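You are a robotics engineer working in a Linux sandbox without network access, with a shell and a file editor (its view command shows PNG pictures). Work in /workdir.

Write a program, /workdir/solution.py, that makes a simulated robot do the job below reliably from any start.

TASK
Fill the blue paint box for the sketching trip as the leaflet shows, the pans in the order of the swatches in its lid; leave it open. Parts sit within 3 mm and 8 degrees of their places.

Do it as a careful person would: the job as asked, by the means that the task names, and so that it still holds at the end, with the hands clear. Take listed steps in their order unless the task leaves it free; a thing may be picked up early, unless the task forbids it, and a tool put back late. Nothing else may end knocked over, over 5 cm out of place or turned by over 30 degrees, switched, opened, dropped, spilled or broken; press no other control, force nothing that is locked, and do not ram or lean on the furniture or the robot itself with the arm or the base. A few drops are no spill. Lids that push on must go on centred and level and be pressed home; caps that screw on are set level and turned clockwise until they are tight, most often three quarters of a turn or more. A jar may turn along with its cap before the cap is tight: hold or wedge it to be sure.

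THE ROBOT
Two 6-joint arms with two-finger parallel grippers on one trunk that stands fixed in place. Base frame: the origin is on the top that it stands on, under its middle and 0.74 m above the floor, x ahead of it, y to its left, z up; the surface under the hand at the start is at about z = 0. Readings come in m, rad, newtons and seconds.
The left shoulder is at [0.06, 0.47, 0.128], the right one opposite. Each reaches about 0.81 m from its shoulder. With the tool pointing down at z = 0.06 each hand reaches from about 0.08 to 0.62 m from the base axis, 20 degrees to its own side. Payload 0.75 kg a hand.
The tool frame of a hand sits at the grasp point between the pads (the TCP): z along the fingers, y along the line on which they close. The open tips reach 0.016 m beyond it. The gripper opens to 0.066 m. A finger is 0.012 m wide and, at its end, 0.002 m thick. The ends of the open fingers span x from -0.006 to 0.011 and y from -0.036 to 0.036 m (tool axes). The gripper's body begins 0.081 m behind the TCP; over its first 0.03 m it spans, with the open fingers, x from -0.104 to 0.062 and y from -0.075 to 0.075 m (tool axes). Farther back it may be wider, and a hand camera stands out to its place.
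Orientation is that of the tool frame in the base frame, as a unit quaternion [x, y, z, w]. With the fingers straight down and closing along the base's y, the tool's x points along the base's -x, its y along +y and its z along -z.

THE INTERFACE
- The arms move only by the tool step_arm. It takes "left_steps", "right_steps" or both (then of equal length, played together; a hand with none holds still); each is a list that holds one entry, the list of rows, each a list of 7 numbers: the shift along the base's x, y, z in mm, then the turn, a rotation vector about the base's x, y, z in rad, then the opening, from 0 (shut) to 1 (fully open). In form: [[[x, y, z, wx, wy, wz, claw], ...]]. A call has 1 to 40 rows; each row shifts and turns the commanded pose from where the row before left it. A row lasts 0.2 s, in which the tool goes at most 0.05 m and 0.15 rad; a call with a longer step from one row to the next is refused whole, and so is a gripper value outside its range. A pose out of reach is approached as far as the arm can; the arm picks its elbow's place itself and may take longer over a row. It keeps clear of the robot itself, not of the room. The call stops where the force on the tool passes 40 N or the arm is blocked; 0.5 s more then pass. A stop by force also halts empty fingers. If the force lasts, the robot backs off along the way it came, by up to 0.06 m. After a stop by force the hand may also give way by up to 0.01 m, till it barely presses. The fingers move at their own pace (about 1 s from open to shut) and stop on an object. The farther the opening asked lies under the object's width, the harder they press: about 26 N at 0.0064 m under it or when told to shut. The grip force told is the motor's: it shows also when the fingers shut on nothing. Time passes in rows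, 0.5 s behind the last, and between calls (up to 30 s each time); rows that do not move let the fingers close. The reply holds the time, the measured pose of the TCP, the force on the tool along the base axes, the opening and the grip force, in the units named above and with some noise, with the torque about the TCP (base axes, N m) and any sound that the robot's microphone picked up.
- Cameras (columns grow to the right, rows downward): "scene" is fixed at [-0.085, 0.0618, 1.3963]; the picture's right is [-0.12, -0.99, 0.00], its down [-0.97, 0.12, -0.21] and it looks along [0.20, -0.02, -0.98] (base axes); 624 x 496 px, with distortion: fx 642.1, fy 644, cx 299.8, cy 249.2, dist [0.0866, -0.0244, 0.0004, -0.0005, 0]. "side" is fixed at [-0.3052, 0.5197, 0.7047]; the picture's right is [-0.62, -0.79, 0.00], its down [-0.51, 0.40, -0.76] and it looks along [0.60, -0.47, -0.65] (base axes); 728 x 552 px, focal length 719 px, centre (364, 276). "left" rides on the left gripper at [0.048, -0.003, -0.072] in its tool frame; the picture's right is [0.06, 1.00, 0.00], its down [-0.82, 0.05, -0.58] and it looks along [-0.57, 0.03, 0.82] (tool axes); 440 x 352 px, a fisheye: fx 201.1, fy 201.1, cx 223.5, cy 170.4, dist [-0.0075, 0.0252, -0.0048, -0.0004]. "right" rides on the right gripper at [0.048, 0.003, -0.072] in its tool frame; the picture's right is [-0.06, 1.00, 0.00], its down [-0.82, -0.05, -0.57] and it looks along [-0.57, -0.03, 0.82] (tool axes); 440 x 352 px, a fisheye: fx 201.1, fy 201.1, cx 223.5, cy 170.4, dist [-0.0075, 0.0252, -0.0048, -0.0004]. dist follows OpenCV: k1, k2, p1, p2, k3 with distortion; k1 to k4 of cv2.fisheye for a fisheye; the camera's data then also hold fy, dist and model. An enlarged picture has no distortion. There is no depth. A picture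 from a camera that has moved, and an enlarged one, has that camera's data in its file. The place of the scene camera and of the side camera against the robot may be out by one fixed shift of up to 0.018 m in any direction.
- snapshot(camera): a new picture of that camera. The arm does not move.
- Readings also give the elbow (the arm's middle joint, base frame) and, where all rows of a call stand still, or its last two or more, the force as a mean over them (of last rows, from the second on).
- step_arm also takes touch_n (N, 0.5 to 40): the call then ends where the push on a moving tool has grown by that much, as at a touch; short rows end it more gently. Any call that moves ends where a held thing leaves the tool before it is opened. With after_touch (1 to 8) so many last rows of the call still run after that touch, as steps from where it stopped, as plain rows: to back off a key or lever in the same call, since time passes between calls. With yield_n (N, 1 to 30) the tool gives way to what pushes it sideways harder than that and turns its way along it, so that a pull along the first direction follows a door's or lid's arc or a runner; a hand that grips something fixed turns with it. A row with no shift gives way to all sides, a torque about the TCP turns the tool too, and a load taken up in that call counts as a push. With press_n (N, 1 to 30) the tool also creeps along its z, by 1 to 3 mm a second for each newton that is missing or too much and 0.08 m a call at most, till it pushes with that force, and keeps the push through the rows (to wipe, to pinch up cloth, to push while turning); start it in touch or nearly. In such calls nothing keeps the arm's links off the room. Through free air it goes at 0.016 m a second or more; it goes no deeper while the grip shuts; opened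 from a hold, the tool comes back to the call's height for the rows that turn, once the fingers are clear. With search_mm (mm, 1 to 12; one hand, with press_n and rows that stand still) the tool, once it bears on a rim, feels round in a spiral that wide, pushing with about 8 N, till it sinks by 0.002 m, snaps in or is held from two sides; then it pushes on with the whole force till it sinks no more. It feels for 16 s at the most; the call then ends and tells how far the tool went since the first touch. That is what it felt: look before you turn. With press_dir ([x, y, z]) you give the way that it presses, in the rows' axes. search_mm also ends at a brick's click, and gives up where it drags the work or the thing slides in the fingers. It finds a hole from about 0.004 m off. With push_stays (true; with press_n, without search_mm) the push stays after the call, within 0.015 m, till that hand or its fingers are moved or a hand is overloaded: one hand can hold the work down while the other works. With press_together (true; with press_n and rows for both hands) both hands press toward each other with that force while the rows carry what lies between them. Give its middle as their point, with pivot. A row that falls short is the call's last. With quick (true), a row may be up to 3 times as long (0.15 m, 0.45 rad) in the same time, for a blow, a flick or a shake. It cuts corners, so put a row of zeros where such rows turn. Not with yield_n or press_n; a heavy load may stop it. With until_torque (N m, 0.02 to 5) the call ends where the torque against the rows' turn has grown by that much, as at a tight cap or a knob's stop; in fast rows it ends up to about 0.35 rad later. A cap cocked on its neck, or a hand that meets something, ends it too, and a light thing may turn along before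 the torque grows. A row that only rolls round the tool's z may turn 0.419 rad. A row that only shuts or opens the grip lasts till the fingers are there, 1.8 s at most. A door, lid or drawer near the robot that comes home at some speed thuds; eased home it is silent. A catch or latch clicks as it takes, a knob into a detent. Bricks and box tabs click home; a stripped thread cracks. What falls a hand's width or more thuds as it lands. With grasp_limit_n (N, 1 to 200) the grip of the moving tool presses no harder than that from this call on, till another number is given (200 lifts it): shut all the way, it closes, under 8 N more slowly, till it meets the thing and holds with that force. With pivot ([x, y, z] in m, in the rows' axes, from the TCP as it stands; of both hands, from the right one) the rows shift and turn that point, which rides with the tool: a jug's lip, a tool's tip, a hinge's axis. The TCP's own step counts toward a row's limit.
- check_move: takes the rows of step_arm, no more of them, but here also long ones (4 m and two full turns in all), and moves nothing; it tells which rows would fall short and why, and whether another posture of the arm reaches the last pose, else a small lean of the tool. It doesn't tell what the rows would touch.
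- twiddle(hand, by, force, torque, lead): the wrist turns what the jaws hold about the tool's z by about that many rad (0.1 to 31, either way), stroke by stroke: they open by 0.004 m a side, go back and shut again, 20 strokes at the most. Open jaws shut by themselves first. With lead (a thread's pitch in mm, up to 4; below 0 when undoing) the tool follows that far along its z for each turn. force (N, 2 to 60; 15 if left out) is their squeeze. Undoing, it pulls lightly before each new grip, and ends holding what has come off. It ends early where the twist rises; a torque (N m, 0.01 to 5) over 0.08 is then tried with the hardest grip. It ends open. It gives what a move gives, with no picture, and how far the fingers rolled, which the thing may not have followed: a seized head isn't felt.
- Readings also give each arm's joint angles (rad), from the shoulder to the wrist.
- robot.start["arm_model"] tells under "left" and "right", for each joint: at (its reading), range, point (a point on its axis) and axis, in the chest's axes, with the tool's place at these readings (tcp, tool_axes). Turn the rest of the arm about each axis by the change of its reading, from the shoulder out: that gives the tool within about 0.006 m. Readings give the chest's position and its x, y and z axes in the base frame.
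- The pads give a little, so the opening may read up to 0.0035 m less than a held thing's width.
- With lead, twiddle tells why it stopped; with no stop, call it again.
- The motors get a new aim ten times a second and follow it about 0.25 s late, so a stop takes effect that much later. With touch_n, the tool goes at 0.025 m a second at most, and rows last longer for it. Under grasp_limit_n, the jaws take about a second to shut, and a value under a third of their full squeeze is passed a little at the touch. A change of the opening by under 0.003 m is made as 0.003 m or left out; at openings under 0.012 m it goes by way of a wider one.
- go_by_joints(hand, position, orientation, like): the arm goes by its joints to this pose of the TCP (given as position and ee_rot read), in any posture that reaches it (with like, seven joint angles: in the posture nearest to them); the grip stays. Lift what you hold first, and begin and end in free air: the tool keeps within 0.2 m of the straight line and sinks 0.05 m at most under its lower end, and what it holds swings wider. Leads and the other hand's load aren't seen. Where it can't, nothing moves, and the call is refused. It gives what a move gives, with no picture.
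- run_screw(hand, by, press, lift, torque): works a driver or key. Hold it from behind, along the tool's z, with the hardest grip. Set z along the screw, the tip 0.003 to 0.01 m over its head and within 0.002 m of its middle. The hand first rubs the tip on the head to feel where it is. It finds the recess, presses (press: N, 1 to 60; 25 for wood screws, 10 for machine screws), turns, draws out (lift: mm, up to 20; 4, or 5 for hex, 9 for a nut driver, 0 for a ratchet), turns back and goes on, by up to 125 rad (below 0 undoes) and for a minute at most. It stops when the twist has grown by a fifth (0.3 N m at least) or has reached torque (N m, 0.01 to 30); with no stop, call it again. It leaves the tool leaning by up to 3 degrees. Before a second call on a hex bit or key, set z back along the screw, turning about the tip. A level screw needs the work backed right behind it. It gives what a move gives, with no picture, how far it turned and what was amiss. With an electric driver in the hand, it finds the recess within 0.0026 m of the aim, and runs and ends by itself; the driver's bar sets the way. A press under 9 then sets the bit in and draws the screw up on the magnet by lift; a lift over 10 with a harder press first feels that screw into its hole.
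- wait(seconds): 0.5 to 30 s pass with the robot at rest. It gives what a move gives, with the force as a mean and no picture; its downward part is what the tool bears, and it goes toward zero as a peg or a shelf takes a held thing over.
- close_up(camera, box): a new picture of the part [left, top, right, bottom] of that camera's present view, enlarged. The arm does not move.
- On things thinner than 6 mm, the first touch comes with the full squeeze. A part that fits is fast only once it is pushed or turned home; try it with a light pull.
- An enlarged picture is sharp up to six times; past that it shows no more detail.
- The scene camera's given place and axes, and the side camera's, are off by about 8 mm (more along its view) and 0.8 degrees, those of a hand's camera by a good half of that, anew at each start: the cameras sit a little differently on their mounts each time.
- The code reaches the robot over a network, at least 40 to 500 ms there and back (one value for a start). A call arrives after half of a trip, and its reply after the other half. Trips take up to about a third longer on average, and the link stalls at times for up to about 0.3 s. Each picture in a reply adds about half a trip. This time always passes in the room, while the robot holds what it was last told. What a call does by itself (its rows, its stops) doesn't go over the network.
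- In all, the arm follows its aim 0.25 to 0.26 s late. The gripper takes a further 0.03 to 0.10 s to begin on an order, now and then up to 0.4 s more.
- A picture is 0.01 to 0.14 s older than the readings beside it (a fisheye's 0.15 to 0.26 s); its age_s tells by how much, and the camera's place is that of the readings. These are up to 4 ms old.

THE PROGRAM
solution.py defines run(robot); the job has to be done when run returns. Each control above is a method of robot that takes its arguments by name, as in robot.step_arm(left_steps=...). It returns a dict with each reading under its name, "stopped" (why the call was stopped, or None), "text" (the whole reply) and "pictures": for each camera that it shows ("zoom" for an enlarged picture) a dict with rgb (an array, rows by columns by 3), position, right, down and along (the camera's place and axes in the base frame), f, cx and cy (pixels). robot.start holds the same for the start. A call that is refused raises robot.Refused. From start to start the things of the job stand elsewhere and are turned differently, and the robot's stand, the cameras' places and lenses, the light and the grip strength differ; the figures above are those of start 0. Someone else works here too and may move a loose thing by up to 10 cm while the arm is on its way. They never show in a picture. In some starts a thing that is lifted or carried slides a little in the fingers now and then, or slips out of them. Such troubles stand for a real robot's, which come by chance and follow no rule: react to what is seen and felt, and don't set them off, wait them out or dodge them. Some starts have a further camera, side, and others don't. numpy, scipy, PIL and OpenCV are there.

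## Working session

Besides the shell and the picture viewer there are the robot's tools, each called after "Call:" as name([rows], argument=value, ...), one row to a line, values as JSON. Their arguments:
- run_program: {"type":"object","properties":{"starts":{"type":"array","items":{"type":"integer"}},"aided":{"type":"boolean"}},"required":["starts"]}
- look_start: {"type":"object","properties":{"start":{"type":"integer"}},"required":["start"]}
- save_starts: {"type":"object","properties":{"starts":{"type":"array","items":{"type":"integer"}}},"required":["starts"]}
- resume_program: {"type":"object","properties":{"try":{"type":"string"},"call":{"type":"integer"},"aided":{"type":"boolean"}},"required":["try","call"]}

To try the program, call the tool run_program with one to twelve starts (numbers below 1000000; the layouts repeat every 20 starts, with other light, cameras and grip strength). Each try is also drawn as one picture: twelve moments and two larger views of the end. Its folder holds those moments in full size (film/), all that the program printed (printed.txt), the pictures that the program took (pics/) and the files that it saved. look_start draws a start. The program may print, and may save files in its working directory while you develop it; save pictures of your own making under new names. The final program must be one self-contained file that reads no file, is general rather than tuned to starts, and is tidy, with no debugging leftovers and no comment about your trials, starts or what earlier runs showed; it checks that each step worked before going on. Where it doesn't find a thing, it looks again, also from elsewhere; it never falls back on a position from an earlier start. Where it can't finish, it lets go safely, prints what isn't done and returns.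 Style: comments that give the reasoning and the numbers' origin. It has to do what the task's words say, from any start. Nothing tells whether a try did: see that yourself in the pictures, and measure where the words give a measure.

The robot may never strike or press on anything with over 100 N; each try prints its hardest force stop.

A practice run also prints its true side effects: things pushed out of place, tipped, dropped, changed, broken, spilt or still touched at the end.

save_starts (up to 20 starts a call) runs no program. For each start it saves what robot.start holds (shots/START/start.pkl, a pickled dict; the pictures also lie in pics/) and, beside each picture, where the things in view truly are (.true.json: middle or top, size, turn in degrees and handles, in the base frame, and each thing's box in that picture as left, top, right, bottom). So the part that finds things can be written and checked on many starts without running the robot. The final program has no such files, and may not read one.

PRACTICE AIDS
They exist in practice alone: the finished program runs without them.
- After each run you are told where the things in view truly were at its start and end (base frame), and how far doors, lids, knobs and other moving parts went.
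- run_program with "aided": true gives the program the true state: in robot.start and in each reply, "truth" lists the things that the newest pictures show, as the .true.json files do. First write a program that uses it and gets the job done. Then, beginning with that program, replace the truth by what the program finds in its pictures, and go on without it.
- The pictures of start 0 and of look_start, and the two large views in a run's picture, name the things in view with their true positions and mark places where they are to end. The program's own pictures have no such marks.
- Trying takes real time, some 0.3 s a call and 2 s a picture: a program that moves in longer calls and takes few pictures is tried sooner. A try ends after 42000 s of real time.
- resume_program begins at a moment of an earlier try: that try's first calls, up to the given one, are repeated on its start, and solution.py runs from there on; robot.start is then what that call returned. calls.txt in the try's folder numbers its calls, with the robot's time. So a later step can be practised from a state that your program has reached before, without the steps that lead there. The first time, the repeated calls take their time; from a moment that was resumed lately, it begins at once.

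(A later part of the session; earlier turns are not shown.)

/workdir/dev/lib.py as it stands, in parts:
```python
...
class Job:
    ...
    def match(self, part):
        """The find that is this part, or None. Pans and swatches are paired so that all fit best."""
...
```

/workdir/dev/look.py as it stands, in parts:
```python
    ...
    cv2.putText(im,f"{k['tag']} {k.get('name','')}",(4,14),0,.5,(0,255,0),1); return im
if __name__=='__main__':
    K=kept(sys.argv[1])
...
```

Call:
run_program(starts=[0,1,3,4,5,6,7,8,9,10,12,15], aided=true)

```text
start 0: the program ran to its end; ended at 1219 s after 598 calls; force stops 0; side effects: none; picture: runs/014_start0/film.png
truly, at the start (base frame, m): blue paint box middle [0.314, -0.035, 0.008], turned -89.0 degrees; large yellow paint pan middle [0.189, 0.063, 0.006], turned 73.0 degrees; large orange paint pan middle [0.147, 0.331, 0.006], turned 47.0 degrees; large red paint pan middle [0.251, 0.278, 0.006], turned 68.0 degrees; large pink paint pan middle [0.086, 0.253, 0.006], turned -174.0 degrees; large purple paint pan middle [0.363, 0.329, 0.006], turned 67.0 degrees; large blue paint pan middle [0.369, 0.249, 0.006], turned -129.0 degrees; large teal paint pan middle [0.278, 0.156, 0.006], turned 117.0 degrees; large green paint pan middle [0.279, 0.22, 0.006], turned 80.0 degrees; large beige paint pan middle [0.058, 0.138, 0.006], turned 64.0 degrees; large brown paint pan middle [0.464, 0.144, 0.006], turned -142.0 degrees; large grey paint pan middle [0.413, 0.291, 0.006], turned -94.0 degrees; large black paint pan middle [0.392, 0.146, 0.006], turned 129.0 degrees; little water cup middle [0.146, -0.07, 0.011], turned 39.0 degrees; little water cup middle [0.43, -0.363, 0.011],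 turned 175.0 degrees; blotting block middle [0.216, -0.277, 0.01], turned -99.0 degrees
truly, at the end (base frame, m): blue paint box middle [0.315, -0.034, 0.008], turned -89.0 degrees; large yellow paint pan middle [0.364, 0.057, 0.018], turned -89.0 degrees; large orange paint pan middle [0.147, 0.331, 0.006], turned 47.0 degrees; large red paint pan middle [0.365, 0.009, 0.018], turned -88.0 degrees; large pink paint pan middle [0.365, -0.015, 0.018], turned 91.0 degrees; large purple paint pan middle [0.365, -0.039, 0.018], turned -88.0 degrees; large blue paint pan middle [0.366, -0.063, 0.018], turned -89.0 degrees; large teal paint pan middle [0.316, 0.056, 0.018], turned -89.0 degrees; large green paint pan middle [0.316, 0.032, 0.018], turned -89.0 degrees; large beige paint pan middle [0.317, 0.008, 0.018], turned -89.0 degrees; large brown paint pan middle [0.317, -0.016, 0.018], turned 91.0 degrees; large grey paint pan middle [0.317, -0.04, 0.018], turned 91.0 degrees; large black paint pan middle [0.318, -0.064, 0.018], turned -89.0 degrees; little water cup middle [0.321, -0.113, 0.017], turned 13.0 degrees; little water cup middle [0.365, -0.113, 0.017], turned 83.0 degrees; blotting block middle [0.269, -0.089, 0.018], turned 91.0 degrees
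paint pan 2: something is under the fingers
paint pan 2: something is under the fingers
paint pan 2: the left arm was stopped: stopped in row 19 (left hand): the arm was blocked (arm near the robot's body); the commanded pose is now the measured one

start 1: the program ran to its end; ended at 1059 s after 579 calls; force stops 0; side effects: none; picture: runs/014_start1/film.png
truly, at the start (base frame, m): blue paint box middle [0.26, 0.01, 0.008], turned -90.0 degrees; large yellow paint pan middle [0.327, 0.333, 0.006], turned -136.0 degrees; large orange paint pan middle [0.25, 0.341, 0.006], turned 18.0 degrees; large red paint pan middle [0.229, 0.405, 0.006], turned 113.0 degrees; large pink paint pan middle [0.318, 0.193, 0.006], turned -74.0 degrees; large purple paint pan middle [0.107, 0.153, 0.006], turned 1.0 degrees; large blue paint pan middle [0.176, 0.376, 0.006], turned -157.0 degrees; large teal paint pan middle [0.273, 0.259, 0.006], turned 37.0 degrees; large green paint pan middle [0.124, 0.054, 0.006], turned 149.0 degrees; large beige paint pan middle [0.409, 0.16, 0.006], turned -15.0 degrees; large brown paint pan middle [0.434, 0.223, 0.006], turned -83.0 degrees; large grey paint pan middle [0.451, 0.303, 0.006], turned -38.0 degrees; large black paint pan middle [0.171, 0.17, 0.006], turned 59.0 degrees; little water cup middle [0.254, -0.298, 0.011], turned 44.0 degrees; little water cup middle [0.339, -0.258, 0.011], turned -120.0 degrees; blotting block middle [0.043, -0.227, 0.01], turned -108.0 degrees
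truly, at the end (base frame, m): blue paint box middle [0.26, 0.012, 0.008], turned -90.0 degrees; large yellow paint pan middle [0.31, 0.103, 0.018], turned 90.0 degrees; large orange paint pan middle [0.31, 0.078, 0.018], turned -90.0 degrees; large red paint pan middle [0.311, 0.054, 0.018], turned -90.0 degrees; large pink paint pan middle [0.31, 0.03, 0.018], turned 90.0 degrees; large purple paint pan middle [0.311, 0.006, 0.018], turned -90.0 degrees; large blue paint pan middle [0.176, 0.376, 0.006], turned -157.0 degrees; large teal paint pan middle [0.262, 0.102, 0.018], turned -90.0 degrees; large green paint pan middle [0.262, 0.078, 0.018], turned -90.0 degrees; large beige paint pan middle [0.262, 0.054, 0.018], turned 90.0 degrees; large brown paint pan middle [0.262, 0.03, 0.018], turned 90.0 degrees; large grey paint pan middle [0.262, 0.006, 0.018], turned 90.0 degrees; large black paint pan middle [0.263, -0.017, 0.018], turned -90.0 degrees; little water cup middle [0.265, -0.067, 0.017], turned 14.0 degrees; little water cup middle [0.309, -0.068, 0.017], turned 148.0 degrees; blotting block middle [0.213, -0.042, 0.018], turned -90.0 degrees
paint pan 6: the left arm was stopped: stopped in row 27 (left hand): the arm was blocked (arm near the robot's body); the commanded pose is now the measured one
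paint pan 6: something is under the fingers
paint pan 6: the left arm was stopped: stopped in row 8 (left hand): the arm was blocked (arm near the robot's body); the commanded pose is now the measured one
paint pan 9: the left arm was stopped: stopped in row 3 (left hand): the held thing left the tool; the commanded pose is now the measured one

start 3: the program ran to its end; ended at 1025 s after 590 calls; force stops 0; side effects: none; picture: runs/014_start3/film.png
truly, at the start (base frame, m): blue paint box middle [0.31, 0.042, 0.008], turned -89.0 degrees; large yellow paint pan middle [0.248, -0.123, 0.006], turned 30.0 degrees; large orange paint pan middle [0.307, 0.362, 0.006], turned 64.0 degrees; large red paint pan middle [0.235, 0.225, 0.006], turned -135.0 degrees; large pink paint pan middle [0.292, 0.434, 0.006], turned -178.0 degrees; large purple paint pan middle [0.389, 0.214, 0.006], turned -55.0 degrees; large blue paint pan middle [0.456, 0.207, 0.006], turned -22.0 degrees; large teal paint pan middle [0.422, 0.295, 0.006], turned 85.0 degrees; large green paint pan middle [0.491, 0.366, 0.006], turned 63.0 degrees; large beige paint pan middle [0.362, 0.505, 0.006], turned 48.0 degrees; large brown paint pan middle [0.399, 0.454, 0.006], turned -141.0 degrees; large grey paint pan middle [0.303, 0.308, 0.006], turned -28.0 degrees; large black paint pan middle [0.192, 0.075, 0.006], turned -155.0 degrees; little water cup middle [0.087, -0.122, 0.011], turned -71.0 degrees; little water cup middle [0.11, -0.001, 0.011], turned 38.0 degrees; blotting block middle [0.411, -0.115, 0.01], turned -69.0 degrees
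truly, at the end (base frame, m): blue paint box middle [0.313, 0.043, 0.008], turned -89.0 degrees; large yellow paint pan middle [0.36, 0.134, 0.018], turned -88.0 degrees; large orange paint pan middle [0.361, 0.111, 0.018], turned -88.0 degrees; large red paint pan middle [0.362, 0.086, 0.018], turned 91.0 degrees; large pink paint pan middle [0.362, 0.063, 0.018], turned 92.0 degrees; large purple paint pan middle [0.363, 0.038, 0.018], turned 92.0 degrees; large blue paint pan middle [0.364, 0.014, 0.018], turned 91.0 degrees; large teal paint pan middle [0.312, 0.133, 0.018], turned -88.0 degrees; large green paint pan middle [0.313, 0.109, 0.018], turned -89.0 degrees; large beige paint pan middle [0.314, 0.085, 0.018], turned -89.0 degrees; large brown paint pan middle [0.315, 0.062, 0.018], turned 91.0 degrees; large grey paint pan middle [0.315, 0.037, 0.018], turned 91.0 degrees; large black paint pan middle [0.316, 0.013, 0.018], turned 92.0 degrees; little water cup middle [0.363, -0.035, 0.017], turned -163.0 degrees; little water cup middle [0.319, -0.037, 0.017], turned -169.0 degrees; blotting block middle [0.267, -0.012, 0.018], turned 91.0 degrees

start 4: the program ran to its end; ended at 950 s after 587 calls; force stops 0; side effects: none; picture: runs/014_start4/film.png
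truly, at the start (base frame, m): blue paint box middle [0.31, -0.04, 0.008], turned -90.0 degrees; large yellow paint pan middle [0.391, 0.127, 0.006], turned 63.0 degrees; large orange paint pan middle [0.494, 0.149, 0.006], turned -106.0 degrees; large red paint pan middle [0.083, 0.111, 0.006], turned 67.0 degrees; large pink paint pan middle [0.551, 0.215, 0.006], turned 155.0 degrees; large purple paint pan middle [0.375, 0.412, 0.006], turned -124.0 degrees; large blue paint pan middle [0.426, 0.235, 0.006], turned 114.0 degrees; large teal paint pan middle [0.126, 0.329, 0.006], turned -126.0 degrees; large green paint pan middle [0.366, 0.216, 0.006], turned -144.0 degrees; large beige paint pan middle [0.302, 0.22, 0.006], turned -140.0 degrees; large brown paint pan middle [0.272, 0.318, 0.006], turned 54.0 degrees; large grey paint pan middle [0.173, 0.042, 0.006], turned 170.0 degrees; large black paint pan middle [0.323, 0.31, 0.006], turned -159.0 degrees; little water cup middle [0.461, -0.209, 0.011], turned -51.0 degrees; little water cup middle [0.09, -0.074, 0.011], turned -86.0 degrees; blotting block middle [0.359, -0.38, 0.01], turned -40.0 degrees
truly, at the end (base frame, m): blue paint box middle [0.314, -0.035, 0.008], turned -90.0 degrees; large yellow paint pan middle [0.363, 0.054, 0.018], turned -90.0 degrees; large orange paint pan middle [0.363, 0.03, 0.018], turned 90.0 degrees; large red paint pan middle [0.363, 0.007, 0.018], turned 90.0 degrees; large pink paint pan middle [0.364, -0.017, 0.018], turned -90.0 degrees; large purple paint pan middle [0.363, -0.041, 0.018], turned -90.0 degrees; large blue paint pan middle [0.364, -0.065, 0.018], turned 89.0 degrees; large teal paint pan middle [0.315, 0.055, 0.018], turned 90.0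 degrees; large green paint pan middle [0.316, 0.03, 0.018], turned 90.0 degrees; large beige paint pan middle [0.315, 0.007, 0.018], turned 90.0 degrees; large brown paint pan middle [0.315, -0.018, 0.018], turned -90.0 degrees; large grey paint pan middle [0.316, -0.042, 0.018], turned -90.0 degrees; large black paint pan middle [0.316, -0.065, 0.018], turned -90.0 degrees; little water cup middle [0.362, -0.115, 0.017], turned -136.0 degrees; little water cup middle [0.317, -0.115, 0.017], turned -86.0 degrees; blotting block middle [0.266, -0.09, 0.018], turned 90.0 degrees

start 5: the program ran to its end; ended at 1123 s after 752 calls; force stops 0; side effects: none; picture: runs/014_start5/film.png
truly, at the start (base frame, m): blue paint box middle [0.26, 0.01, 0.008], turned -90.0 degrees; large yellow paint pan middle [0.102, 0.286, 0.006], turned 145.0 degrees; large orange paint pan middle [0.245, 0.227, 0.006], turned -74.0 degrees; large red paint pan middle [0.299, 0.389, 0.006], turned 37.0 degrees; large pink paint pan middle [0.359, 0.205, 0.006], turned 141.0 degrees; large purple paint pan middle [0.143, -0.025, 0.006], turned -12.0 degrees; large blue paint pan middle [0.06, 0.067, 0.006], turned 6.0 degrees; large teal paint pan middle [0.223, 0.36, 0.006], turned 5.0 degrees; large green paint pan middle [0.297, 0.26, 0.006], turned 167.0 degrees; large beige paint pan middle [0.456, 0.167, 0.006], turned -21.0 degrees; large brown paint pan middle [0.214, 0.311, 0.006], turned -159.0 degrees; large grey paint pan middle [0.268, 0.174, 0.006], turned 158.0 degrees; large black paint pan middle [0.108, 0.083, 0.006], turned 140.0 degrees; little water cup middle [0.289, -0.345, 0.011], turned 0.0 degrees; little water cup middle [0.108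, -0.102, 0.011], turned 95.0 degrees; blotting block middle [0.341, -0.147, 0.01], turned -102.0 degrees
truly, at the end (base frame, m): blue paint box middle [0.263, 0.016, 0.008], turned -89.0 degrees; large yellow paint pan middle [0.311, 0.106, 0.018], turned -90.0 degrees; large orange paint pan middle [0.312, 0.082, 0.018], turned 91.0 degrees; large red paint pan middle [0.312, 0.058, 0.018], turned -89.0 degrees; large pink paint pan middle [0.313, 0.034, 0.018], turned -89.0 degrees; large purple paint pan middle [0.313, 0.01, 0.018], turned 91.0 degrees; large blue paint pan middle [0.313, -0.014, 0.018], turned 91.0 degrees; large teal paint pan middle [0.263, 0.106, 0.018], turned -89.0 degrees; large green paint pan middle [0.264, 0.082, 0.018], turned -89.0 degrees; large beige paint pan middle [0.264, 0.058, 0.02], turned 91.0 degrees; large brown paint pan middle [0.264, 0.034, 0.018], turned 91.0 degrees; large grey paint pan middle [0.265, 0.01, 0.018], turned -90.0 degrees; large black paint pan middle [0.265, -0.014, 0.018], turned 91.0 degrees; little water cup middle [0.312, -0.063, 0.017], turned -91.0 degrees; little water cup middle [0.268, -0.065, 0.017], turned 65.0 degrees; blotting block middle [0.216, -0.038, 0.018], turned -89.0 degrees

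start 6: the program ran to its end; ended at 1174 s after 622 calls; force stops 0; side effects: none; picture: runs/014_start6/film.png
truly, at the start (base frame, m): blue paint box middle [0.279, -0.047, 0.008], turned -88.0 degrees; large yellow paint pan middle [0.382, 0.244, 0.006], turned 118.0 degrees; large orange paint pan middle [0.148, 0.174, 0.006], turned -10.0 degrees; large red paint pan middle [0.435, 0.14, 0.006], turned -77.0 degrees; large pink paint pan middle [0.366, 0.131, 0.006], turned 46.0 degrees; large purple paint pan middle [0.137, 0.241, 0.006], turned -148.0 degrees; large blue paint pan middle [0.197, 0.105, 0.006], turned -27.0 degrees; large teal paint pan middle [0.144, 0.297, 0.006], turned -35.0 degrees; large green paint pan middle [0.257, 0.364, 0.006], turned -51.0 degrees; large beige paint pan middle [0.485, 0.176, 0.006], turned 66.0 degrees; large brown paint pan middle [0.315, 0.207, 0.006], turned 52.0 degrees; large grey paint pan middle [0.252, 0.163, 0.006], turned -33.0 degrees; large black paint pan middle [0.313, 0.291, 0.006], turned 90.0 degrees; little water cup middle [0.21, -0.329, 0.011], turned 94.0 degrees; little water cup middle [0.128, -0.34, 0.011], turned 81.0 degrees; blotting block middle [0.102, -0.173, 0.01], turned -3.0 degrees
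truly, at the end (base frame, m): blue paint box middle [0.281, -0.038, 0.008], turned -88.0 degrees; large yellow paint pan middle [0.329, 0.053, 0.018], turned -89.0 degrees; large orange paint pan middle [0.329, 0.029, 0.018], turned 92.0 degrees; large red paint pan middle [0.33, 0.005, 0.018], turned 92.0 degrees; large pink paint pan middle [0.33, -0.019, 0.018], turned -88.0 degrees; large purple paint pan middle [0.331, -0.043, 0.018], turned -88.0 degrees; large blue paint pan middle [0.332, -0.066, 0.018], turned -88.0 degrees; large teal paint pan middle [0.281, 0.052, 0.018], turned 92.0 degrees; large green paint pan middle [0.281, 0.028, 0.018], turned 92.0 degrees; large beige paint pan middle [0.282, 0.004, 0.018], turned -88.0 degrees; large brown paint pan middle [0.283, -0.02, 0.018], turned -88.0 degrees; large grey paint pan middle [0.283, -0.043, 0.018], turned 92.0 degrees; large black paint pan middle [0.284, -0.067, 0.018], turned -89.0 degrees; little water cup middle [0.331, -0.116, 0.017], turned 10.0 degrees; little water cup middle [0.128, -0.34, 0.011], turned 81.0 degrees; blotting block middle [0.235, -0.093, 0.018], turned 92.0 degrees
water cup 2: something is under the fingers
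water cup 2: something is under the fingers
water cup 2: the right arm was stopped: stopped in row 2 (right hand): the arm was blocked (arm near the robot's body); the commanded pose is now the measured one

start 7: the program ran to its end; ended at 2063 s after 1103 calls; force stops 1, the hardest at 40 N; side effects: none; picture: runs/014_start7/film.png
truly, at the start (base frame, m): blue paint box middle [0.31, -0.04, 0.008], turned -90.0 degrees; large yellow paint pan middle [0.339, 0.208, 0.006], turned -136.0 degrees; large orange paint pan middle [0.486, 0.237, 0.006], turned 42.0 degrees; large red paint pan middle [0.564, 0.262, 0.006], turned 14.0 degrees; large pink paint pan middle [0.335, 0.131, 0.006], turned -154.0 degrees; large purple paint pan middle [0.439, 0.113, 0.006], turned -43.0 degrees; large blue paint pan middle [0.445, 0.172, 0.006], turned -23.0 degrees; large teal paint pan middle [0.458, 0.302, 0.006], turned -101.0 degrees; large green paint pan middle [0.29, 0.26, 0.006], turned -132.0 degrees; large beige paint pan middle [0.136, 0.032, 0.006], turned 3.0 degrees; large brown paint pan middle [0.172, -0.038, 0.006], turned -108.0 degrees; large grey paint pan middle [0.226, 0.257, 0.006], turned -153.0 degrees; large black paint pan middle [0.398, 0.366, 0.006], turned 101.0 degrees; little water cup middle [0.247, -0.281, 0.011], turned 17.0 degrees; little water cup middle [0.48, -0.227, 0.011], turned 113.0 degrees; blotting block middle [0.516, -0.349, 0.01], turned -48.0 degrees
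truly, at the end (base frame, m): blue paint box middle [0.329, -0.01, 0.008], turned -90.0 degrees; large yellow paint pan middle [0.379, 0.08, 0.018], turned 90.0 degrees; large orange paint pan middle [0.379, 0.056, 0.018], turned -90.0 degrees; large red paint pan middle [0.379, 0.032, 0.018], turned -90.0 degrees; large pink paint pan middle [0.181, 0.011, 0.006], turned -179.0 degrees; large purple paint pan middle [0.379, -0.016, 0.018], turned 90.0 degrees; large blue paint pan middle [0.205, 0.062, 0.006], turned -179.0 degrees; large teal paint pan middle [0.331, 0.08, 0.018], turned 90.0 degrees; large green paint pan middle [0.331, 0.056, 0.018], turned 90.0 degrees; large beige paint pan middle [0.331, 0.032, 0.018], turned -90.0 degrees; large brown paint pan middle [0.331, 0.008, 0.018], turned 90.0 degrees; large grey paint pan middle [0.332, -0.015, 0.018], turned 90.0 degrees; large black paint pan middle [0.329, -0.04, 0.02], turned -90.0 degrees; little water cup middle [0.334, -0.089, 0.017], turned -15.0 degrees; little water cup middle [0.378, -0.089, 0.017], turned 22.0 degrees; blotting block middle [0.281, -0.063, 0.018], turned 90.0 degrees
paint pan 12: the right arm was stopped: stopped in row 3 (right hand): the force on the tool passed its limit at 40 N (the readings are from after the stop); the commanded pose is now the measured one
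paint pan 12: it can't be found

start 8: the program ran to its end; ended at 943 s after 554 calls; force stops 0; side effects: none; picture: runs/014_start8/film.png
truly, at the start (base frame, m): blue paint box middle [0.26, -0.04, 0.008], turned -90.0 degrees; large yellow paint pan middle [0.141, 0.069, 0.006], turned -178.0 degrees; large orange paint pan middle [0.098, 0.283, 0.006], turned -74.0 degrees; large red paint pan middle [0.149, 0.271, 0.006], turned -105.0 degrees; large pink paint pan middle [0.279, 0.22, 0.006], turned -3.0 degrees; large purple paint pan middle [0.244, 0.281, 0.006], turned -84.0 degrees; large blue paint pan middle [0.45, 0.224, 0.006], turned 161.0 degrees; large teal paint pan middle [0.289, 0.142, 0.006], turned 95.0 degrees; large green paint pan middle [0.219, 0.224, 0.006], turned 150.0 degrees; large beige paint pan middle [0.092, 0.002, 0.006], turned -55.0 degrees; large brown paint pan middle [0.426, 0.109, 0.006], turned -57.0 degrees; large grey paint pan middle [0.372, 0.113, 0.006], turned 147.0 degrees; large black paint pan middle [0.397, 0.272, 0.006], turned 134.0 degrees; little water cup middle [0.057, -0.31, 0.011], turned 173.0 degrees; little water cup middle [0.405, -0.358, 0.011], turned 118.0 degrees; blotting block middle [0.448, -0.455, 0.01], turned -171.0 degrees
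truly, at the end (base frame, m): blue paint box middle [0.262, -0.042, 0.008], turned -90.0 degrees; large yellow paint pan middle [0.312, 0.048, 0.018], turned 90.0 degrees; large orange paint pan middle [0.312, 0.024, 0.018], turned 90.0 degrees; large red paint pan middle [0.312, 0.001, 0.018], turned 90.0 degrees; large pink paint pan middle [0.313, -0.023, 0.018], turned 91.0 degrees; large purple paint pan middle [0.312, -0.047, 0.018], turned -90.0 degrees; large blue paint pan middle [0.314, -0.082, 0.023], turned 93.0 degrees; large teal paint pan middle [0.264, 0.048, 0.018], turned -90.0 degrees; large green paint pan middle [0.264, 0.024, 0.018], turned -89.0 degrees; large beige paint pan middle [0.264, 0.0, 0.018], turned 90.0 degrees; large brown paint pan middle [0.264, -0.023, 0.018], turned 90.0 degrees; large grey paint pan middle [0.265, -0.047, 0.018], turned -90.0 degrees; large black paint pan middle [0.257, -0.076, 0.022], turned -52.0 degrees; little water cup middle [0.268, -0.121, 0.017], turned 83.0 degrees; little water cup middle [0.311, -0.122, 0.017], turned 25.0 degrees; blotting block middle [0.215, -0.096, 0.018], turned 90.0 degrees

start 9: the program ran to its end; ended at 1497 s after 928 calls; force stops 0; side effects: none; picture: runs/014_start9/film.png
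truly, at the start (base frame, m): blue paint box middle [0.31, -0.04, 0.008], turned -90.0 degrees; large yellow paint pan middle [0.32, 0.141, 0.006], turned 61.0 degrees; large orange paint pan middle [0.165, 0.013, 0.006], turned 158.0 degrees; large red paint pan middle [0.568, 0.246, 0.006], turned -63.0 degrees; large pink paint pan middle [0.326, 0.424, 0.006], turned -56.0 degrees; large purple paint pan middle [0.436, 0.151, 0.006], turned 77.0 degrees; large blue paint pan middle [0.497, 0.163, 0.006], turned -128.0 degrees; large teal paint pan middle [0.093, 0.103, 0.006], turned 104.0 degrees; large green paint pan middle [0.312, 0.345, 0.006], turned 136.0 degrees; large beige paint pan middle [0.302, 0.209, 0.006], turned -104.0 degrees; large brown paint pan middle [0.254, 0.175, 0.006], turned -15.0 degrees; large grey paint pan middle [0.159, 0.1, 0.006], turned 132.0 degrees; large black paint pan middle [0.294, 0.282, 0.006], turned 74.0 degrees; little water cup middle [0.113, -0.27, 0.011], turned 76.0 degrees; little water cup middle [0.146, -0.203, 0.011], turned 106.0 degrees; blotting block middle [0.368, -0.358, 0.01], turned 13.0 degrees
truly, at the end (base frame, m): blue paint box middle [0.305, -0.033, 0.008], turned -88.0 degrees; large yellow paint pan middle [0.353, 0.059, 0.018], turned -88.0 degrees; large orange paint pan middle [0.353, 0.035, 0.018], turned -88.0 degrees; large red paint pan middle [0.354, 0.011, 0.018], turned -88.0 degrees; large pink paint pan middle [0.355, -0.013, 0.018], turned 92.0 degrees; large purple paint pan middle [0.19, -0.047, 0.006], turned 1.0 degrees; large blue paint pan middle [0.357, -0.061, 0.018], turned 92.0 degrees; large teal paint pan middle [0.305, 0.057, 0.018], turned -88.0 degrees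; large green paint pan middle [0.305, 0.034, 0.018], turned -88.0 degrees; large beige paint pan middle [0.306, 0.01, 0.018], turned 92.0 degrees; large brown paint pan middle [0.307, -0.015, 0.018], turned 92.0 degrees; large grey paint pan middle [0.307, -0.038, 0.018], turned -88.0 degrees; large black paint pan middle [0.309, -0.063, 0.018], turned -88.0 degrees; little water cup middle [0.357, -0.111, 0.017], turned -13.0 degrees; little water cup middle [0.313, -0.112, 0.017], turned 78.0 degrees; blotting block middle [0.26, -0.088, 0.018], turned -88.0 degrees

start 10: the program ran to its end; ended at 1288 s after 731 calls; force stops 1, the hardest at 40 N; side effects: none; picture: runs/014_start10/film.png
truly, at the start (base frame, m): blue paint box middle [0.312, -0.056, 0.008], turned -91.0 degrees; large yellow paint pan middle [0.304, 0.175, 0.006], turned -159.0 degrees; large orange paint pan middle [0.203, 0.381, 0.006], turned 59.0 degrees; large red paint pan middle [0.408, 0.214, 0.006], turned 75.0 degrees; large pink paint pan middle [0.141, -0.077, 0.006], turned 24.0 degrees; large purple paint pan middle [0.165, 0.044, 0.006], turned -125.0 degrees; large blue paint pan middle [0.412, 0.157, 0.006], turned 110.0 degrees; large teal paint pan middle [0.227, 0.095, 0.006], turned -110.0 degrees; large green paint pan middle [0.303, 0.228, 0.006], turned -133.0 degrees; large beige paint pan middle [0.234, 0.21, 0.006], turned 70.0 degrees; large brown paint pan middle [0.356, 0.318, 0.006], turned -113.0 degrees; large grey paint pan middle [0.267, 0.323, 0.006], turned -162.0 degrees; large black paint pan middle [0.145, 0.215, 0.006], turned -94.0 degrees; little water cup middle [0.274, -0.426, 0.011], turned -108.0 degrees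; little water cup middle [0.185, -0.143, 0.011], turned 91.0 degrees; blotting block middle [0.402, -0.229, 0.01], turned 133.0 degrees
truly, at the end (base frame, m): blue paint box middle [0.327, -0.035, 0.008], turned -90.0 degrees; large yellow paint pan middle [0.377, 0.055, 0.018], turned 90.0 degrees; large orange paint pan middle [0.377, 0.031, 0.018], turned -90.0 degrees; large red paint pan middle [0.377, 0.007, 0.018], turned -90.0 degrees; large pink paint pan middle [0.377, -0.017, 0.018], turned -90.0 degrees; large purple paint pan middle [0.377, -0.041, 0.018], turned 90.0 degrees; large blue paint pan middle [0.377, -0.065, 0.018], turned 90.0 degrees; large teal paint pan middle [0.33, 0.055, 0.018], turned 90.0 degrees; large green paint pan middle [0.33, 0.031, 0.018], turned 90.0 degrees; large beige paint pan middle [0.33, 0.007, 0.018], turned -90.0 degrees; large brown paint pan middle [0.33, -0.017, 0.018], turned 90.0 degrees; large grey paint pan middle [0.33, -0.041, 0.018], turned -90.0 degrees; large black paint pan middle [0.329, -0.065, 0.018], turned 90.0 degrees; little water cup middle [0.376, -0.114, 0.017], turned 162.0 degrees; little water cup middle [0.332, -0.115, 0.017], turned 61.0 degrees; blotting block middle [0.279, -0.089, 0.018], turned -90.0 degrees
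paint pan 5: the right arm was stopped: stopped in row 3 (right hand): the force on the tool passed its limit at 40 N (the readings are from after the stop); the commanded pose is now the measured one

start 12: the program ran to its end; ended at 998 s after 516 calls; force stops 0; side effects: none; picture: runs/014_start12/film.png
truly, at the start (base frame, m): blue paint box middle [0.31, 0.06, 0.008], turned -90.0 degrees; large yellow paint pan middle [0.183, 0.091, 0.006], turned -149.0 degrees; large orange paint pan middle [0.368, 0.392, 0.006], turned 34.0 degrees; large red paint pan middle [0.222, 0.223, 0.006], turned 73.0 degrees; large pink paint pan middle [0.371, 0.281, 0.006], turned -9.0 degrees; large purple paint pan middle [0.324, 0.317, 0.006], turned -9.0 degrees; large blue paint pan middle [0.234, 0.285, 0.006], turned -166.0 degrees; large teal paint pan middle [0.147, 0.304, 0.006], turned 6.0 degrees; large green paint pan middle [0.313, 0.377, 0.006], turned 167.0 degrees; large beige paint pan middle [0.189, 0.031, 0.006], turned 16.0 degrees; large brown paint pan middle [0.184, 0.395, 0.006], turned -122.0 degrees; large grey paint pan middle [0.449, 0.431, 0.006], turned 59.0 degrees; large black paint pan middle [0.418, 0.205, 0.006], turned -68.0 degrees; little water cup middle [0.174, -0.221, 0.011], turned -42.0 degrees; little water cup middle [0.349, -0.264, 0.011], turned 94.0 degrees; blotting block middle [0.449, -0.144, 0.01], turned 57.0 degrees
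truly, at the end (base frame, m): blue paint box middle [0.313, 0.063, 0.008], turned -90.0 degrees; large yellow paint pan middle [0.363, 0.154, 0.018], turned 90.0 degrees; large orange paint pan middle [0.363, 0.129, 0.018], turned -90.0 degrees; large red paint pan middle [0.364, 0.106, 0.018], turned -90.0 degrees; large pink paint pan middle [0.363, 0.081, 0.018], turned 90.0 degrees; large purple paint pan middle [0.363, 0.058, 0.018], turned 91.0 degrees; large blue paint pan middle [0.363, 0.034, 0.018], turned 90.0 degrees; large teal paint pan middle [0.315, 0.153, 0.018], turned -90.0 degrees; large green paint pan middle [0.315, 0.129, 0.018], turned -90.0 degrees; large beige paint pan middle [0.316, 0.105, 0.018], turned -90.0 degrees; large brown paint pan middle [0.184, 0.395, 0.006], turned -122.0 degrees; large grey paint pan middle [0.316, 0.057, 0.018], turned -90.0 degrees; large black paint pan middle [0.316, 0.034, 0.018], turned 90.0 degrees; little water cup middle [0.318, -0.016, 0.017], turned -76.0 degrees; little water cup middle [0.361, -0.017, 0.017], turned 9.0 degrees; blotting block middle [0.271, 0.012, 0.027], turned -89.0 degrees
paint pan 10: the left arm was stopped: stopped in row 34 (left hand): the arm was blocked (arm near the robot's body); the commanded pose is now the measured one
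paint pan 10: something is under the fingers
paint pan 10: the left arm was stopped: stopped in row 17 (left hand): the arm was blocked (arm near the robot's body); the commanded pose is now the measured one

start 15: the program ran to its end; ended at 956 s after 509 calls; force stops 0; side effects: none; picture: runs/014_start15/film.png
truly, at the start (base frame, m): blue paint box middle [0.211, -0.021, 0.008], turned -87.0 degrees; large yellow paint pan middle [0.425, 0.274, 0.006], turned 97.0 degrees; large orange paint pan middle [0.187, 0.15, 0.006], turned -58.0 degrees; large red paint pan middle [0.369, 0.381, 0.006], turned -69.0 degrees; large pink paint pan middle [0.149, 0.285, 0.006], turned -34.0 degrees; large purple paint pan middle [0.11, 0.172, 0.006], turned 6.0 degrees; large blue paint pan middle [0.32, 0.329, 0.006], turned -128.0 degrees; large teal paint pan middle [-0.029, 0.19, 0.006], turned 169.0 degrees; large green paint pan middle [0.161, 0.353, 0.006], turned 13.0 degrees; large beige paint pan middle [0.09, 0.027, 0.006], turned -74.0 degrees; large brown paint pan middle [0.4, 0.139, 0.006], turned -10.0 degrees; large grey paint pan middle [0.357, 0.212, 0.006], turned 77.0 degrees; large black paint pan middle [0.313, 0.15, 0.006], turned 168.0 degrees; little water cup middle [0.358, -0.199, 0.011], turned -171.0 degrees; little water cup middle [0.064, -0.11, 0.011], turned 131.0 degrees; blotting block middle [0.137, -0.281, 0.01], turned 2.0 degrees
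truly, at the end (base frame, m): blue paint box middle [0.211, -0.018, 0.008], turned -87.0 degrees; large yellow paint pan middle [0.256, 0.074, 0.018], turned -87.0 degrees; large orange paint pan middle [0.258, 0.05, 0.018], turned 93.0 degrees; large red paint pan middle [0.259, 0.026, 0.018], turned 93.0 degrees; large pink paint pan middle [0.26, 0.002, 0.018], turned 93.0 degrees; large purple paint pan middle [0.262, -0.022, 0.018], turned -87.0 degrees; large blue paint pan middle [0.263, -0.045, 0.018], turned 93.0 degrees; large teal paint pan middle [0.208, 0.072, 0.018], turned -87.0 degrees; large green paint pan middle [0.21, 0.048, 0.018], turned -87.0 degrees; large beige paint pan middle [0.211, 0.023, 0.018], turned -87.0 degrees; large brown paint pan middle [0.213, 0.0, 0.018], turned 93.0 degrees; large grey paint pan middle [0.213, -0.024, 0.018], turned -86.0 degrees; large black paint pan middle [0.215, -0.049, 0.018], turned -87.0 degrees; little water cup middle [0.264, -0.096, 0.017], turned 105.0 degrees; little water cup middle [0.22, -0.097, 0.017], turned 136.0 degrees; blotting block middle [0.166, -0.076, 0.018], turned 93.0 degrees
```

```bash
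cd /workdir; cat > dev/sm.py <<'E'
# one line per attempt: usage sm.py run [all]
import sys,re
def blocks(run):
    B=[]
    for l in open(f'/workdir/runs/{run}/notes.txt'):
        l=l.rstrip()
        if re.match(r'(paint pan|water cup|blotting|eraser|pen|brush)',l): B.append([l])
        elif B: B[-1].append(l)
    return B
def nums(l): return [float(x) for x in re.findall(r'-?\d+\.?\d*(?:e-?\d+)?',l)]
if __name__=='__main__':
  for run in [a for a in sys.argv[1:] if a!='all']:
    print('==',run); out=[]
    for b in blocks(run):
        s=b[0].replace('paint pan ','P').replace('water cup ','C').replace('blotting ',''); odd=False
        for l in b[1:]:
            t=l.split()[0]; n=nums(l)
            if t=='plan': s+=' '+l.split()[1][0]+('!' if 'inf' in l else '')
            if t=='inspect' and n[0]<.7: s+=f' insp{n[0]}'; odd=True
            if t=='hold' and (n[0]<.7 or max(map(abs,n[2:5]))>2 or max(map(abs,n[5:8]))>3): s+=f' hold{n[0]}{n[2:8]}'; odd=True
            if t=='box' and (n[0]<.7 or max(map(abs,n[2:5]))>2.5): s+=f' box{n[0]}/{n[1]:.0f}{n[2:5]}'; odd=True
            if t=='above': s+=' I'
            if t=='TROUBLE': s+=' TROUBLE '+l[8:60]; odd=True
            if t=='seated' and (n[0]<.7 or max(map(abs,n[2:5]))>1.8 or max(map(abs,n[5:8]))>3.5): s+=f' seated{n[0]}{n[2:8]}'; odd=True
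        if s.count(' I')!=1: odd=True
        if odd or 'all' in sys.argv: print('  ',s[:330])
E
python3 dev/sm.py $(cd runs; ls -d 014*)
```

```text
== 014_start0
   P2 l TROUBLE something is under the fingers
   P2 l TROUBLE something is under the fingers
   P2 l TROUBLE the left arm was stopped: stopped in row 19 (left ha
   P4 l hold1.0[-0.02, -0.04, -2.39, -0.11, 2.3, -0.35] I
   P5 l I hold1.0[0.27, 0.03, 2.36, -2.2, 1.75, -0.73] I
   P10 l hold1.0[-0.43, 0.17, -3.49, -0.32, 1.85, 0.07] I
   P12 l I hold1.0[0.81, 0.3, 2.83, 2.71, -6.1, -0.09] I hold1.0[0.67, 0.4, 1.31, 0.88, -4.81, 0.9] I I I r
   block r hold0.91[1.23, -0.59, -2.15, -0.21, 0.7, 0.05] I
   eraser r I box0.69/69[-0.11, -0.11, 0.03]
   pen r I seated0.78[-0.05, 0.89, 4.01, 0.21, -1.59, -0.38]
   brush r hold0.84[-2.69, 0.55, -1.63, 0.15, -2.09, -0.44] I seated0.77[-3.67, 0.24, -2.55, -0.17, 1.69, 0.57]
== 014_start1
   P1 l insp0.2
   P1 l insp0.66 I
   P6 l TROUBLE the left arm was stopped: stopped in row 27 (left ha
   P6 l TROUBLE something is under the fingers
   P6 l TROUBLE the left arm was stopped: stopped in row 8 (left han
   P8 l! l
   P9 l TROUBLE the left arm was stopped: stopped in row 3 (left han
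   eraser r hold0.67[-0.45, -0.16, 0.04, -0.45, -1.88, -0.62] I seated0.92[-0.26, 2.68, 2.49, 8.47, -0.82, -0.89]
   pen r hold0.84[-5.9, 0.74, -2.52, -0.11, 1.42, -0.22] I
   brush r I seated0.81[-2.16, 0.82, 0.64, 0.09, -0.51, 0.07]
== 014_start10
   P2 l insp0.0
   P2 l hold1.0[-0.07, -0.31, -3.26, -0.2, 0.35, 0.02] I
   P4 r I box0.98/533[-3.55, 2.67, -0.08]
   P5 r I box0.98/395[-5.46, 4.77, 0.23] I box0.68/299[-0.04, 4.95, -0.25] I box0.69/298[-1.7, 1.12, -0.19] I I r
   P5 r box0.63/262[-3.79, 1.32, -0.08] I box0.68/299[0.94, 0.42, -0.13] I box0.7/301[-2.89, 1.85, -0.51] I TROUBLE the right arm was stopped: stopped in row 3 (right h
   P5 r insp0.41
   P6 l I hold1.0[0.47, 0.37, 0.84, 1.99, -3.22, -0.01] I
   pen r I seated0.91[-2.73, 0.5, 0.38, 0.25, 0.06, -0.49]
   brush r I I I I I r
   brush r I I seated0.79[-2.52, 0.06, 0.42, 0.08, -0.38, -0.58]
== 014_start12
   P2 l hold1.0[0.42, -0.25, -2.68, -0.13, -0.41, -0.13] I
   P10 l TROUBLE the left arm was stopped: stopped in row 34 (left ha
   P10 l TROUBLE something is under the fingers
   P10 l TROUBLE the left arm was stopped: stopped in row 17 (left ha
   block r hold0.97[1.36, -0.04, -2.65, -0.0, 1.0, -0.37] I seated0.99[-3.16, 4.76, 7.68, 0.07, 3.13, -0.23]
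   eraser r hold0.77[0.13, -0.2, -0.17, -3.1, -0.09, -0.07] I
   pen l I seated0.81[4.23, 0.3, -1.32, -0.25, 0.51, 0.09]
   brush r I seated0.76[-7.4, 0.97, -5.31, -0.16, 0.78, 0.2]
== 014_start15
   P8 l insp0.0
   P9 l! l! r
   pen r I seated0.83[-1.99, -0.72, -0.87, 0.02, 1.2, 0.56]
   brush r hold0.72[-5.6, -0.0, -3.34, 0.33, 0.81, 0.01] I
== 014_start3
   P1 r I I I I I l
   P3 l hold1.0[0.54, 0.11, -2.84, 0.16, -1.22, 0.47] I
   P6 l hold1.0[0.21, -0.0, -2.07, 0.16, -0.95, 0.5] I
   C1 r I I box0.98/178[-1.89, 3.23, 0.12]
   block r hold0.94[1.15, 0.07, -3.38, 0.05, 0.43, 0.12] I
   pen r hold0.74[-4.45, 0.01, -3.07, -0.07, 1.44, -0.36] I seated0.89[4.4, -1.09, 1.49, 0.21, -1.35, 0.05]
   brush r hold0.71[4.02, -0.29, 3.33, 0.96, -6.48, -0.83] I hold0.83[-4.32, -0.42, -1.58, -0.11, 6.46, 0.19] I I
== 014_start4
   P4 l I I hold1.0[0.09, 0.33, 1.51, 3.8, -0.77, -0.1] I I I r
   P9 l I seated1.0[1.07, 0.56, 3.63, 0.72, -14.58, 0.57]
   P10 l I seated1.0[0.28, 0.15, 2.3, 0.09, -0.1, 0.12]
   P11 l insp0.13
   P11 l insp0.69 I
   pen r I seated0.83[-1.26, 1.96, -0.79, -0.3, 0.39, -0.68]
   brush r I seated0.78[1.96, 0.06, 2.9, 0.05, 0.03, -0.03]
== 014_start5
   P1 l I hold1.0[-0.18, -0.1, 2.03, -0.56, -3.61, -0.6] I I I I l
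   P1 l hold0.93[-0.45, 0.34, 2.24, 0.05, 0.24, -0.16] I hold0.94[-0.22, -0.53, 0.95, -3.09, 1.29, 0.58] I I I I l
   P1 l I I
   P2 l I I I I I l
   P2 l hold1.0[0.31, -0.06, 2.27, 0.12, -0.33, -0.16] I
   P3 l I I
   P4 l I I
   P6 l hold1.0[0.62, 0.01, 0.32, -0.31, -5.32, 0.19] I
   P9 l I seated0.86[0.0, 0.31, 3.84, -0.07, -2.82, 5.07]
   P12 r hold1.0[-0.12, 0.1, 2.12, 0.65, 2.6, 0.35] I
   pen r hold0.82[-0.21, -0.25, 2.5, 0.29, -0.08, 0.32] I hold0.7[-4.24, 0.35, -3.32, 0.12, -2.5, -0.03] I seated0.81[2.95, -0.91, 3.05, -0.02, -1.85, 0.49]
   brush r hold0.81[-5.32, 0.2, -3.44, 0.11, 0.62, 0.26] I seated0.81[-1.47, -0.78, 2.0, -0.31, -1.15, -0.09]
== 014_start6
   P9 l hold0.98[-0.37, -0.1, -3.04, -0.62, -1.12, -0.34] I
   P12 l I hold1.0[-0.62, -0.33, 1.41, -2.25, 6.53, 0.8] I hold1.0[-0.08, -0.13, 1.09, 0.01, 3.02, -0.0] I I I r
   P12 r box0.98/238[-1.68, -2.55, 0.16] I box0.99/332[-2.78, 2.43, -0.01]
   C2 r TROUBLE something is under the fingers
   C2 r TROUBLE something is under the fingers
   C2 r TROUBLE the right arm was stopped: stopped in row 2 (right h
   block r insp0.0
   eraser r I box0.92/109[-2.66, 1.24, -0.09]
   pen r I seated0.86[-2.15, 0.3, -1.07, 0.14, 0.21, -0.49]
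   brush r I seated0.79[-2.72, 0.67, -0.36, 0.11, -0.62, 0.14]
== 014_start7
   P4 l I hold1.0[-0.17, -0.48, 0.66, -1.73, 3.48, 0.35] I I I I l
   P4 l I I I I I l
   P4 l I I I I I l
   P6 l hold1.0[-0.16, 0.11, 2.12, 0.11, -0.11, -0.18] I hold1.0[0.82, -0.09, 1.4, 2.11, -5.16, 0.44] box0.98/391[1.64, -4.71, -0.21] I box0.97/322[-1.57, 4.86, -0.36] I I I r
   P6 r I box0.98/434[-4.41, 4.0, 0.16] I box0.98/439[-4.48, 4.11, 0.34] I I box0.99/449[-6.78, 6.07, 1.48] I r
   P6 r hold1.0[0.22, 0.12, 2.24, 0.32, 0.35, 0.12] I box0.61/293[0.03, 3.25, -0.15] I box0.59/265[-0.81, 0.59, 0.1] I box0.61/283[1.14, 1.94, 0.65] I r
   P7 l hold1.0[-0.05, 0.12, 3.22, -0.14, 0.22, -0.34] box0.55/252[-3.2, 0.61, 0.63] I I
   P9 l insp0.22
   P12 l I hold1.0[-0.07, -0.36, 0.94, -1.54, 3.7, 0.49] I I I I r
   P12 r I hold1.0[4.31, 0.24, 1.16, 1.25, -10.69, -1.13] I hold1.0[3.1, 0.2, 1.49, 0.91, -9.87, -0.87] I TROUBLE the right arm was stopped: stopped in row 3 (right h
   P12 TROUBLE it can't be found
   pen r hold0.78[-4.88, 0.02, -2.74, -0.05, 1.72, 0.21] I
   brush r I hold0.87[-5.25, 0.5, -4.59, 0.22, 1.28, -0.17] I seated0.81[2.65, -0.78, 3.22, 0.1, -1.6, -0.54]
== 014_start8
   P12 l I hold1.0[-0.63, 0.42, 1.17, 2.99, 6.27, -0.7] I I I seated0.57[3.27, -0.41, 6.46, -0.3, 5.9, 0.41]
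   eraser r I I
   pen r I I I seated0.93[-3.91, 0.53, -1.12, 0.27, -0.21, -0.11]
   brush r hold0.8[-3.48, 0.5, -1.6, 0.17, -1.55, -0.47] I seated0.71[-2.89, 1.31, -2.53, -0.4, 0.0, 0.16]
== 014_start9
   P1 l hold0.96[-0.57, 0.19, 2.54, 0.35, -0.11, 0.2] I box0.4/210[-1.9, 0.49, 0.67] I I I l
   P1 l hold0.99[-0.18, 0.22, 3.06, 0.03, 0.04, 0.36] I hold1.0[-0.35, -0.77, 1.33, -3.02, 0.71, -0.39] I I I I l
   P5 l I I hold1.0[-0.79, -0.29, 1.31, -0.9, 5.42, 0.13] box0.96/355[-3.18, -3.29, 0.68] I I I r
   P5 r insp0.29
   P5 l I I I I I r
   P6 l hold1.0[-0.01, -0.3, 2.81, -0.06, -0.67, -0.32] I I I I I r
   P11 l I seated1.0[0.2, -0.46, 1.87, -0.02, 0.04, -0.01]
   P12 l hold1.0[-0.07, -0.08, 2.04, -0.09, 0.01, 0.29] I
   C2 r I seated0.56[1.96, -0.09, -2.9, -4.37, -4.88, 0.0]
   eraser r hold0.82[0.68, 0.2, 2.9, -0.05, 1.19, -0.05] I
   pen r I I I I I r
   brush r I I
```

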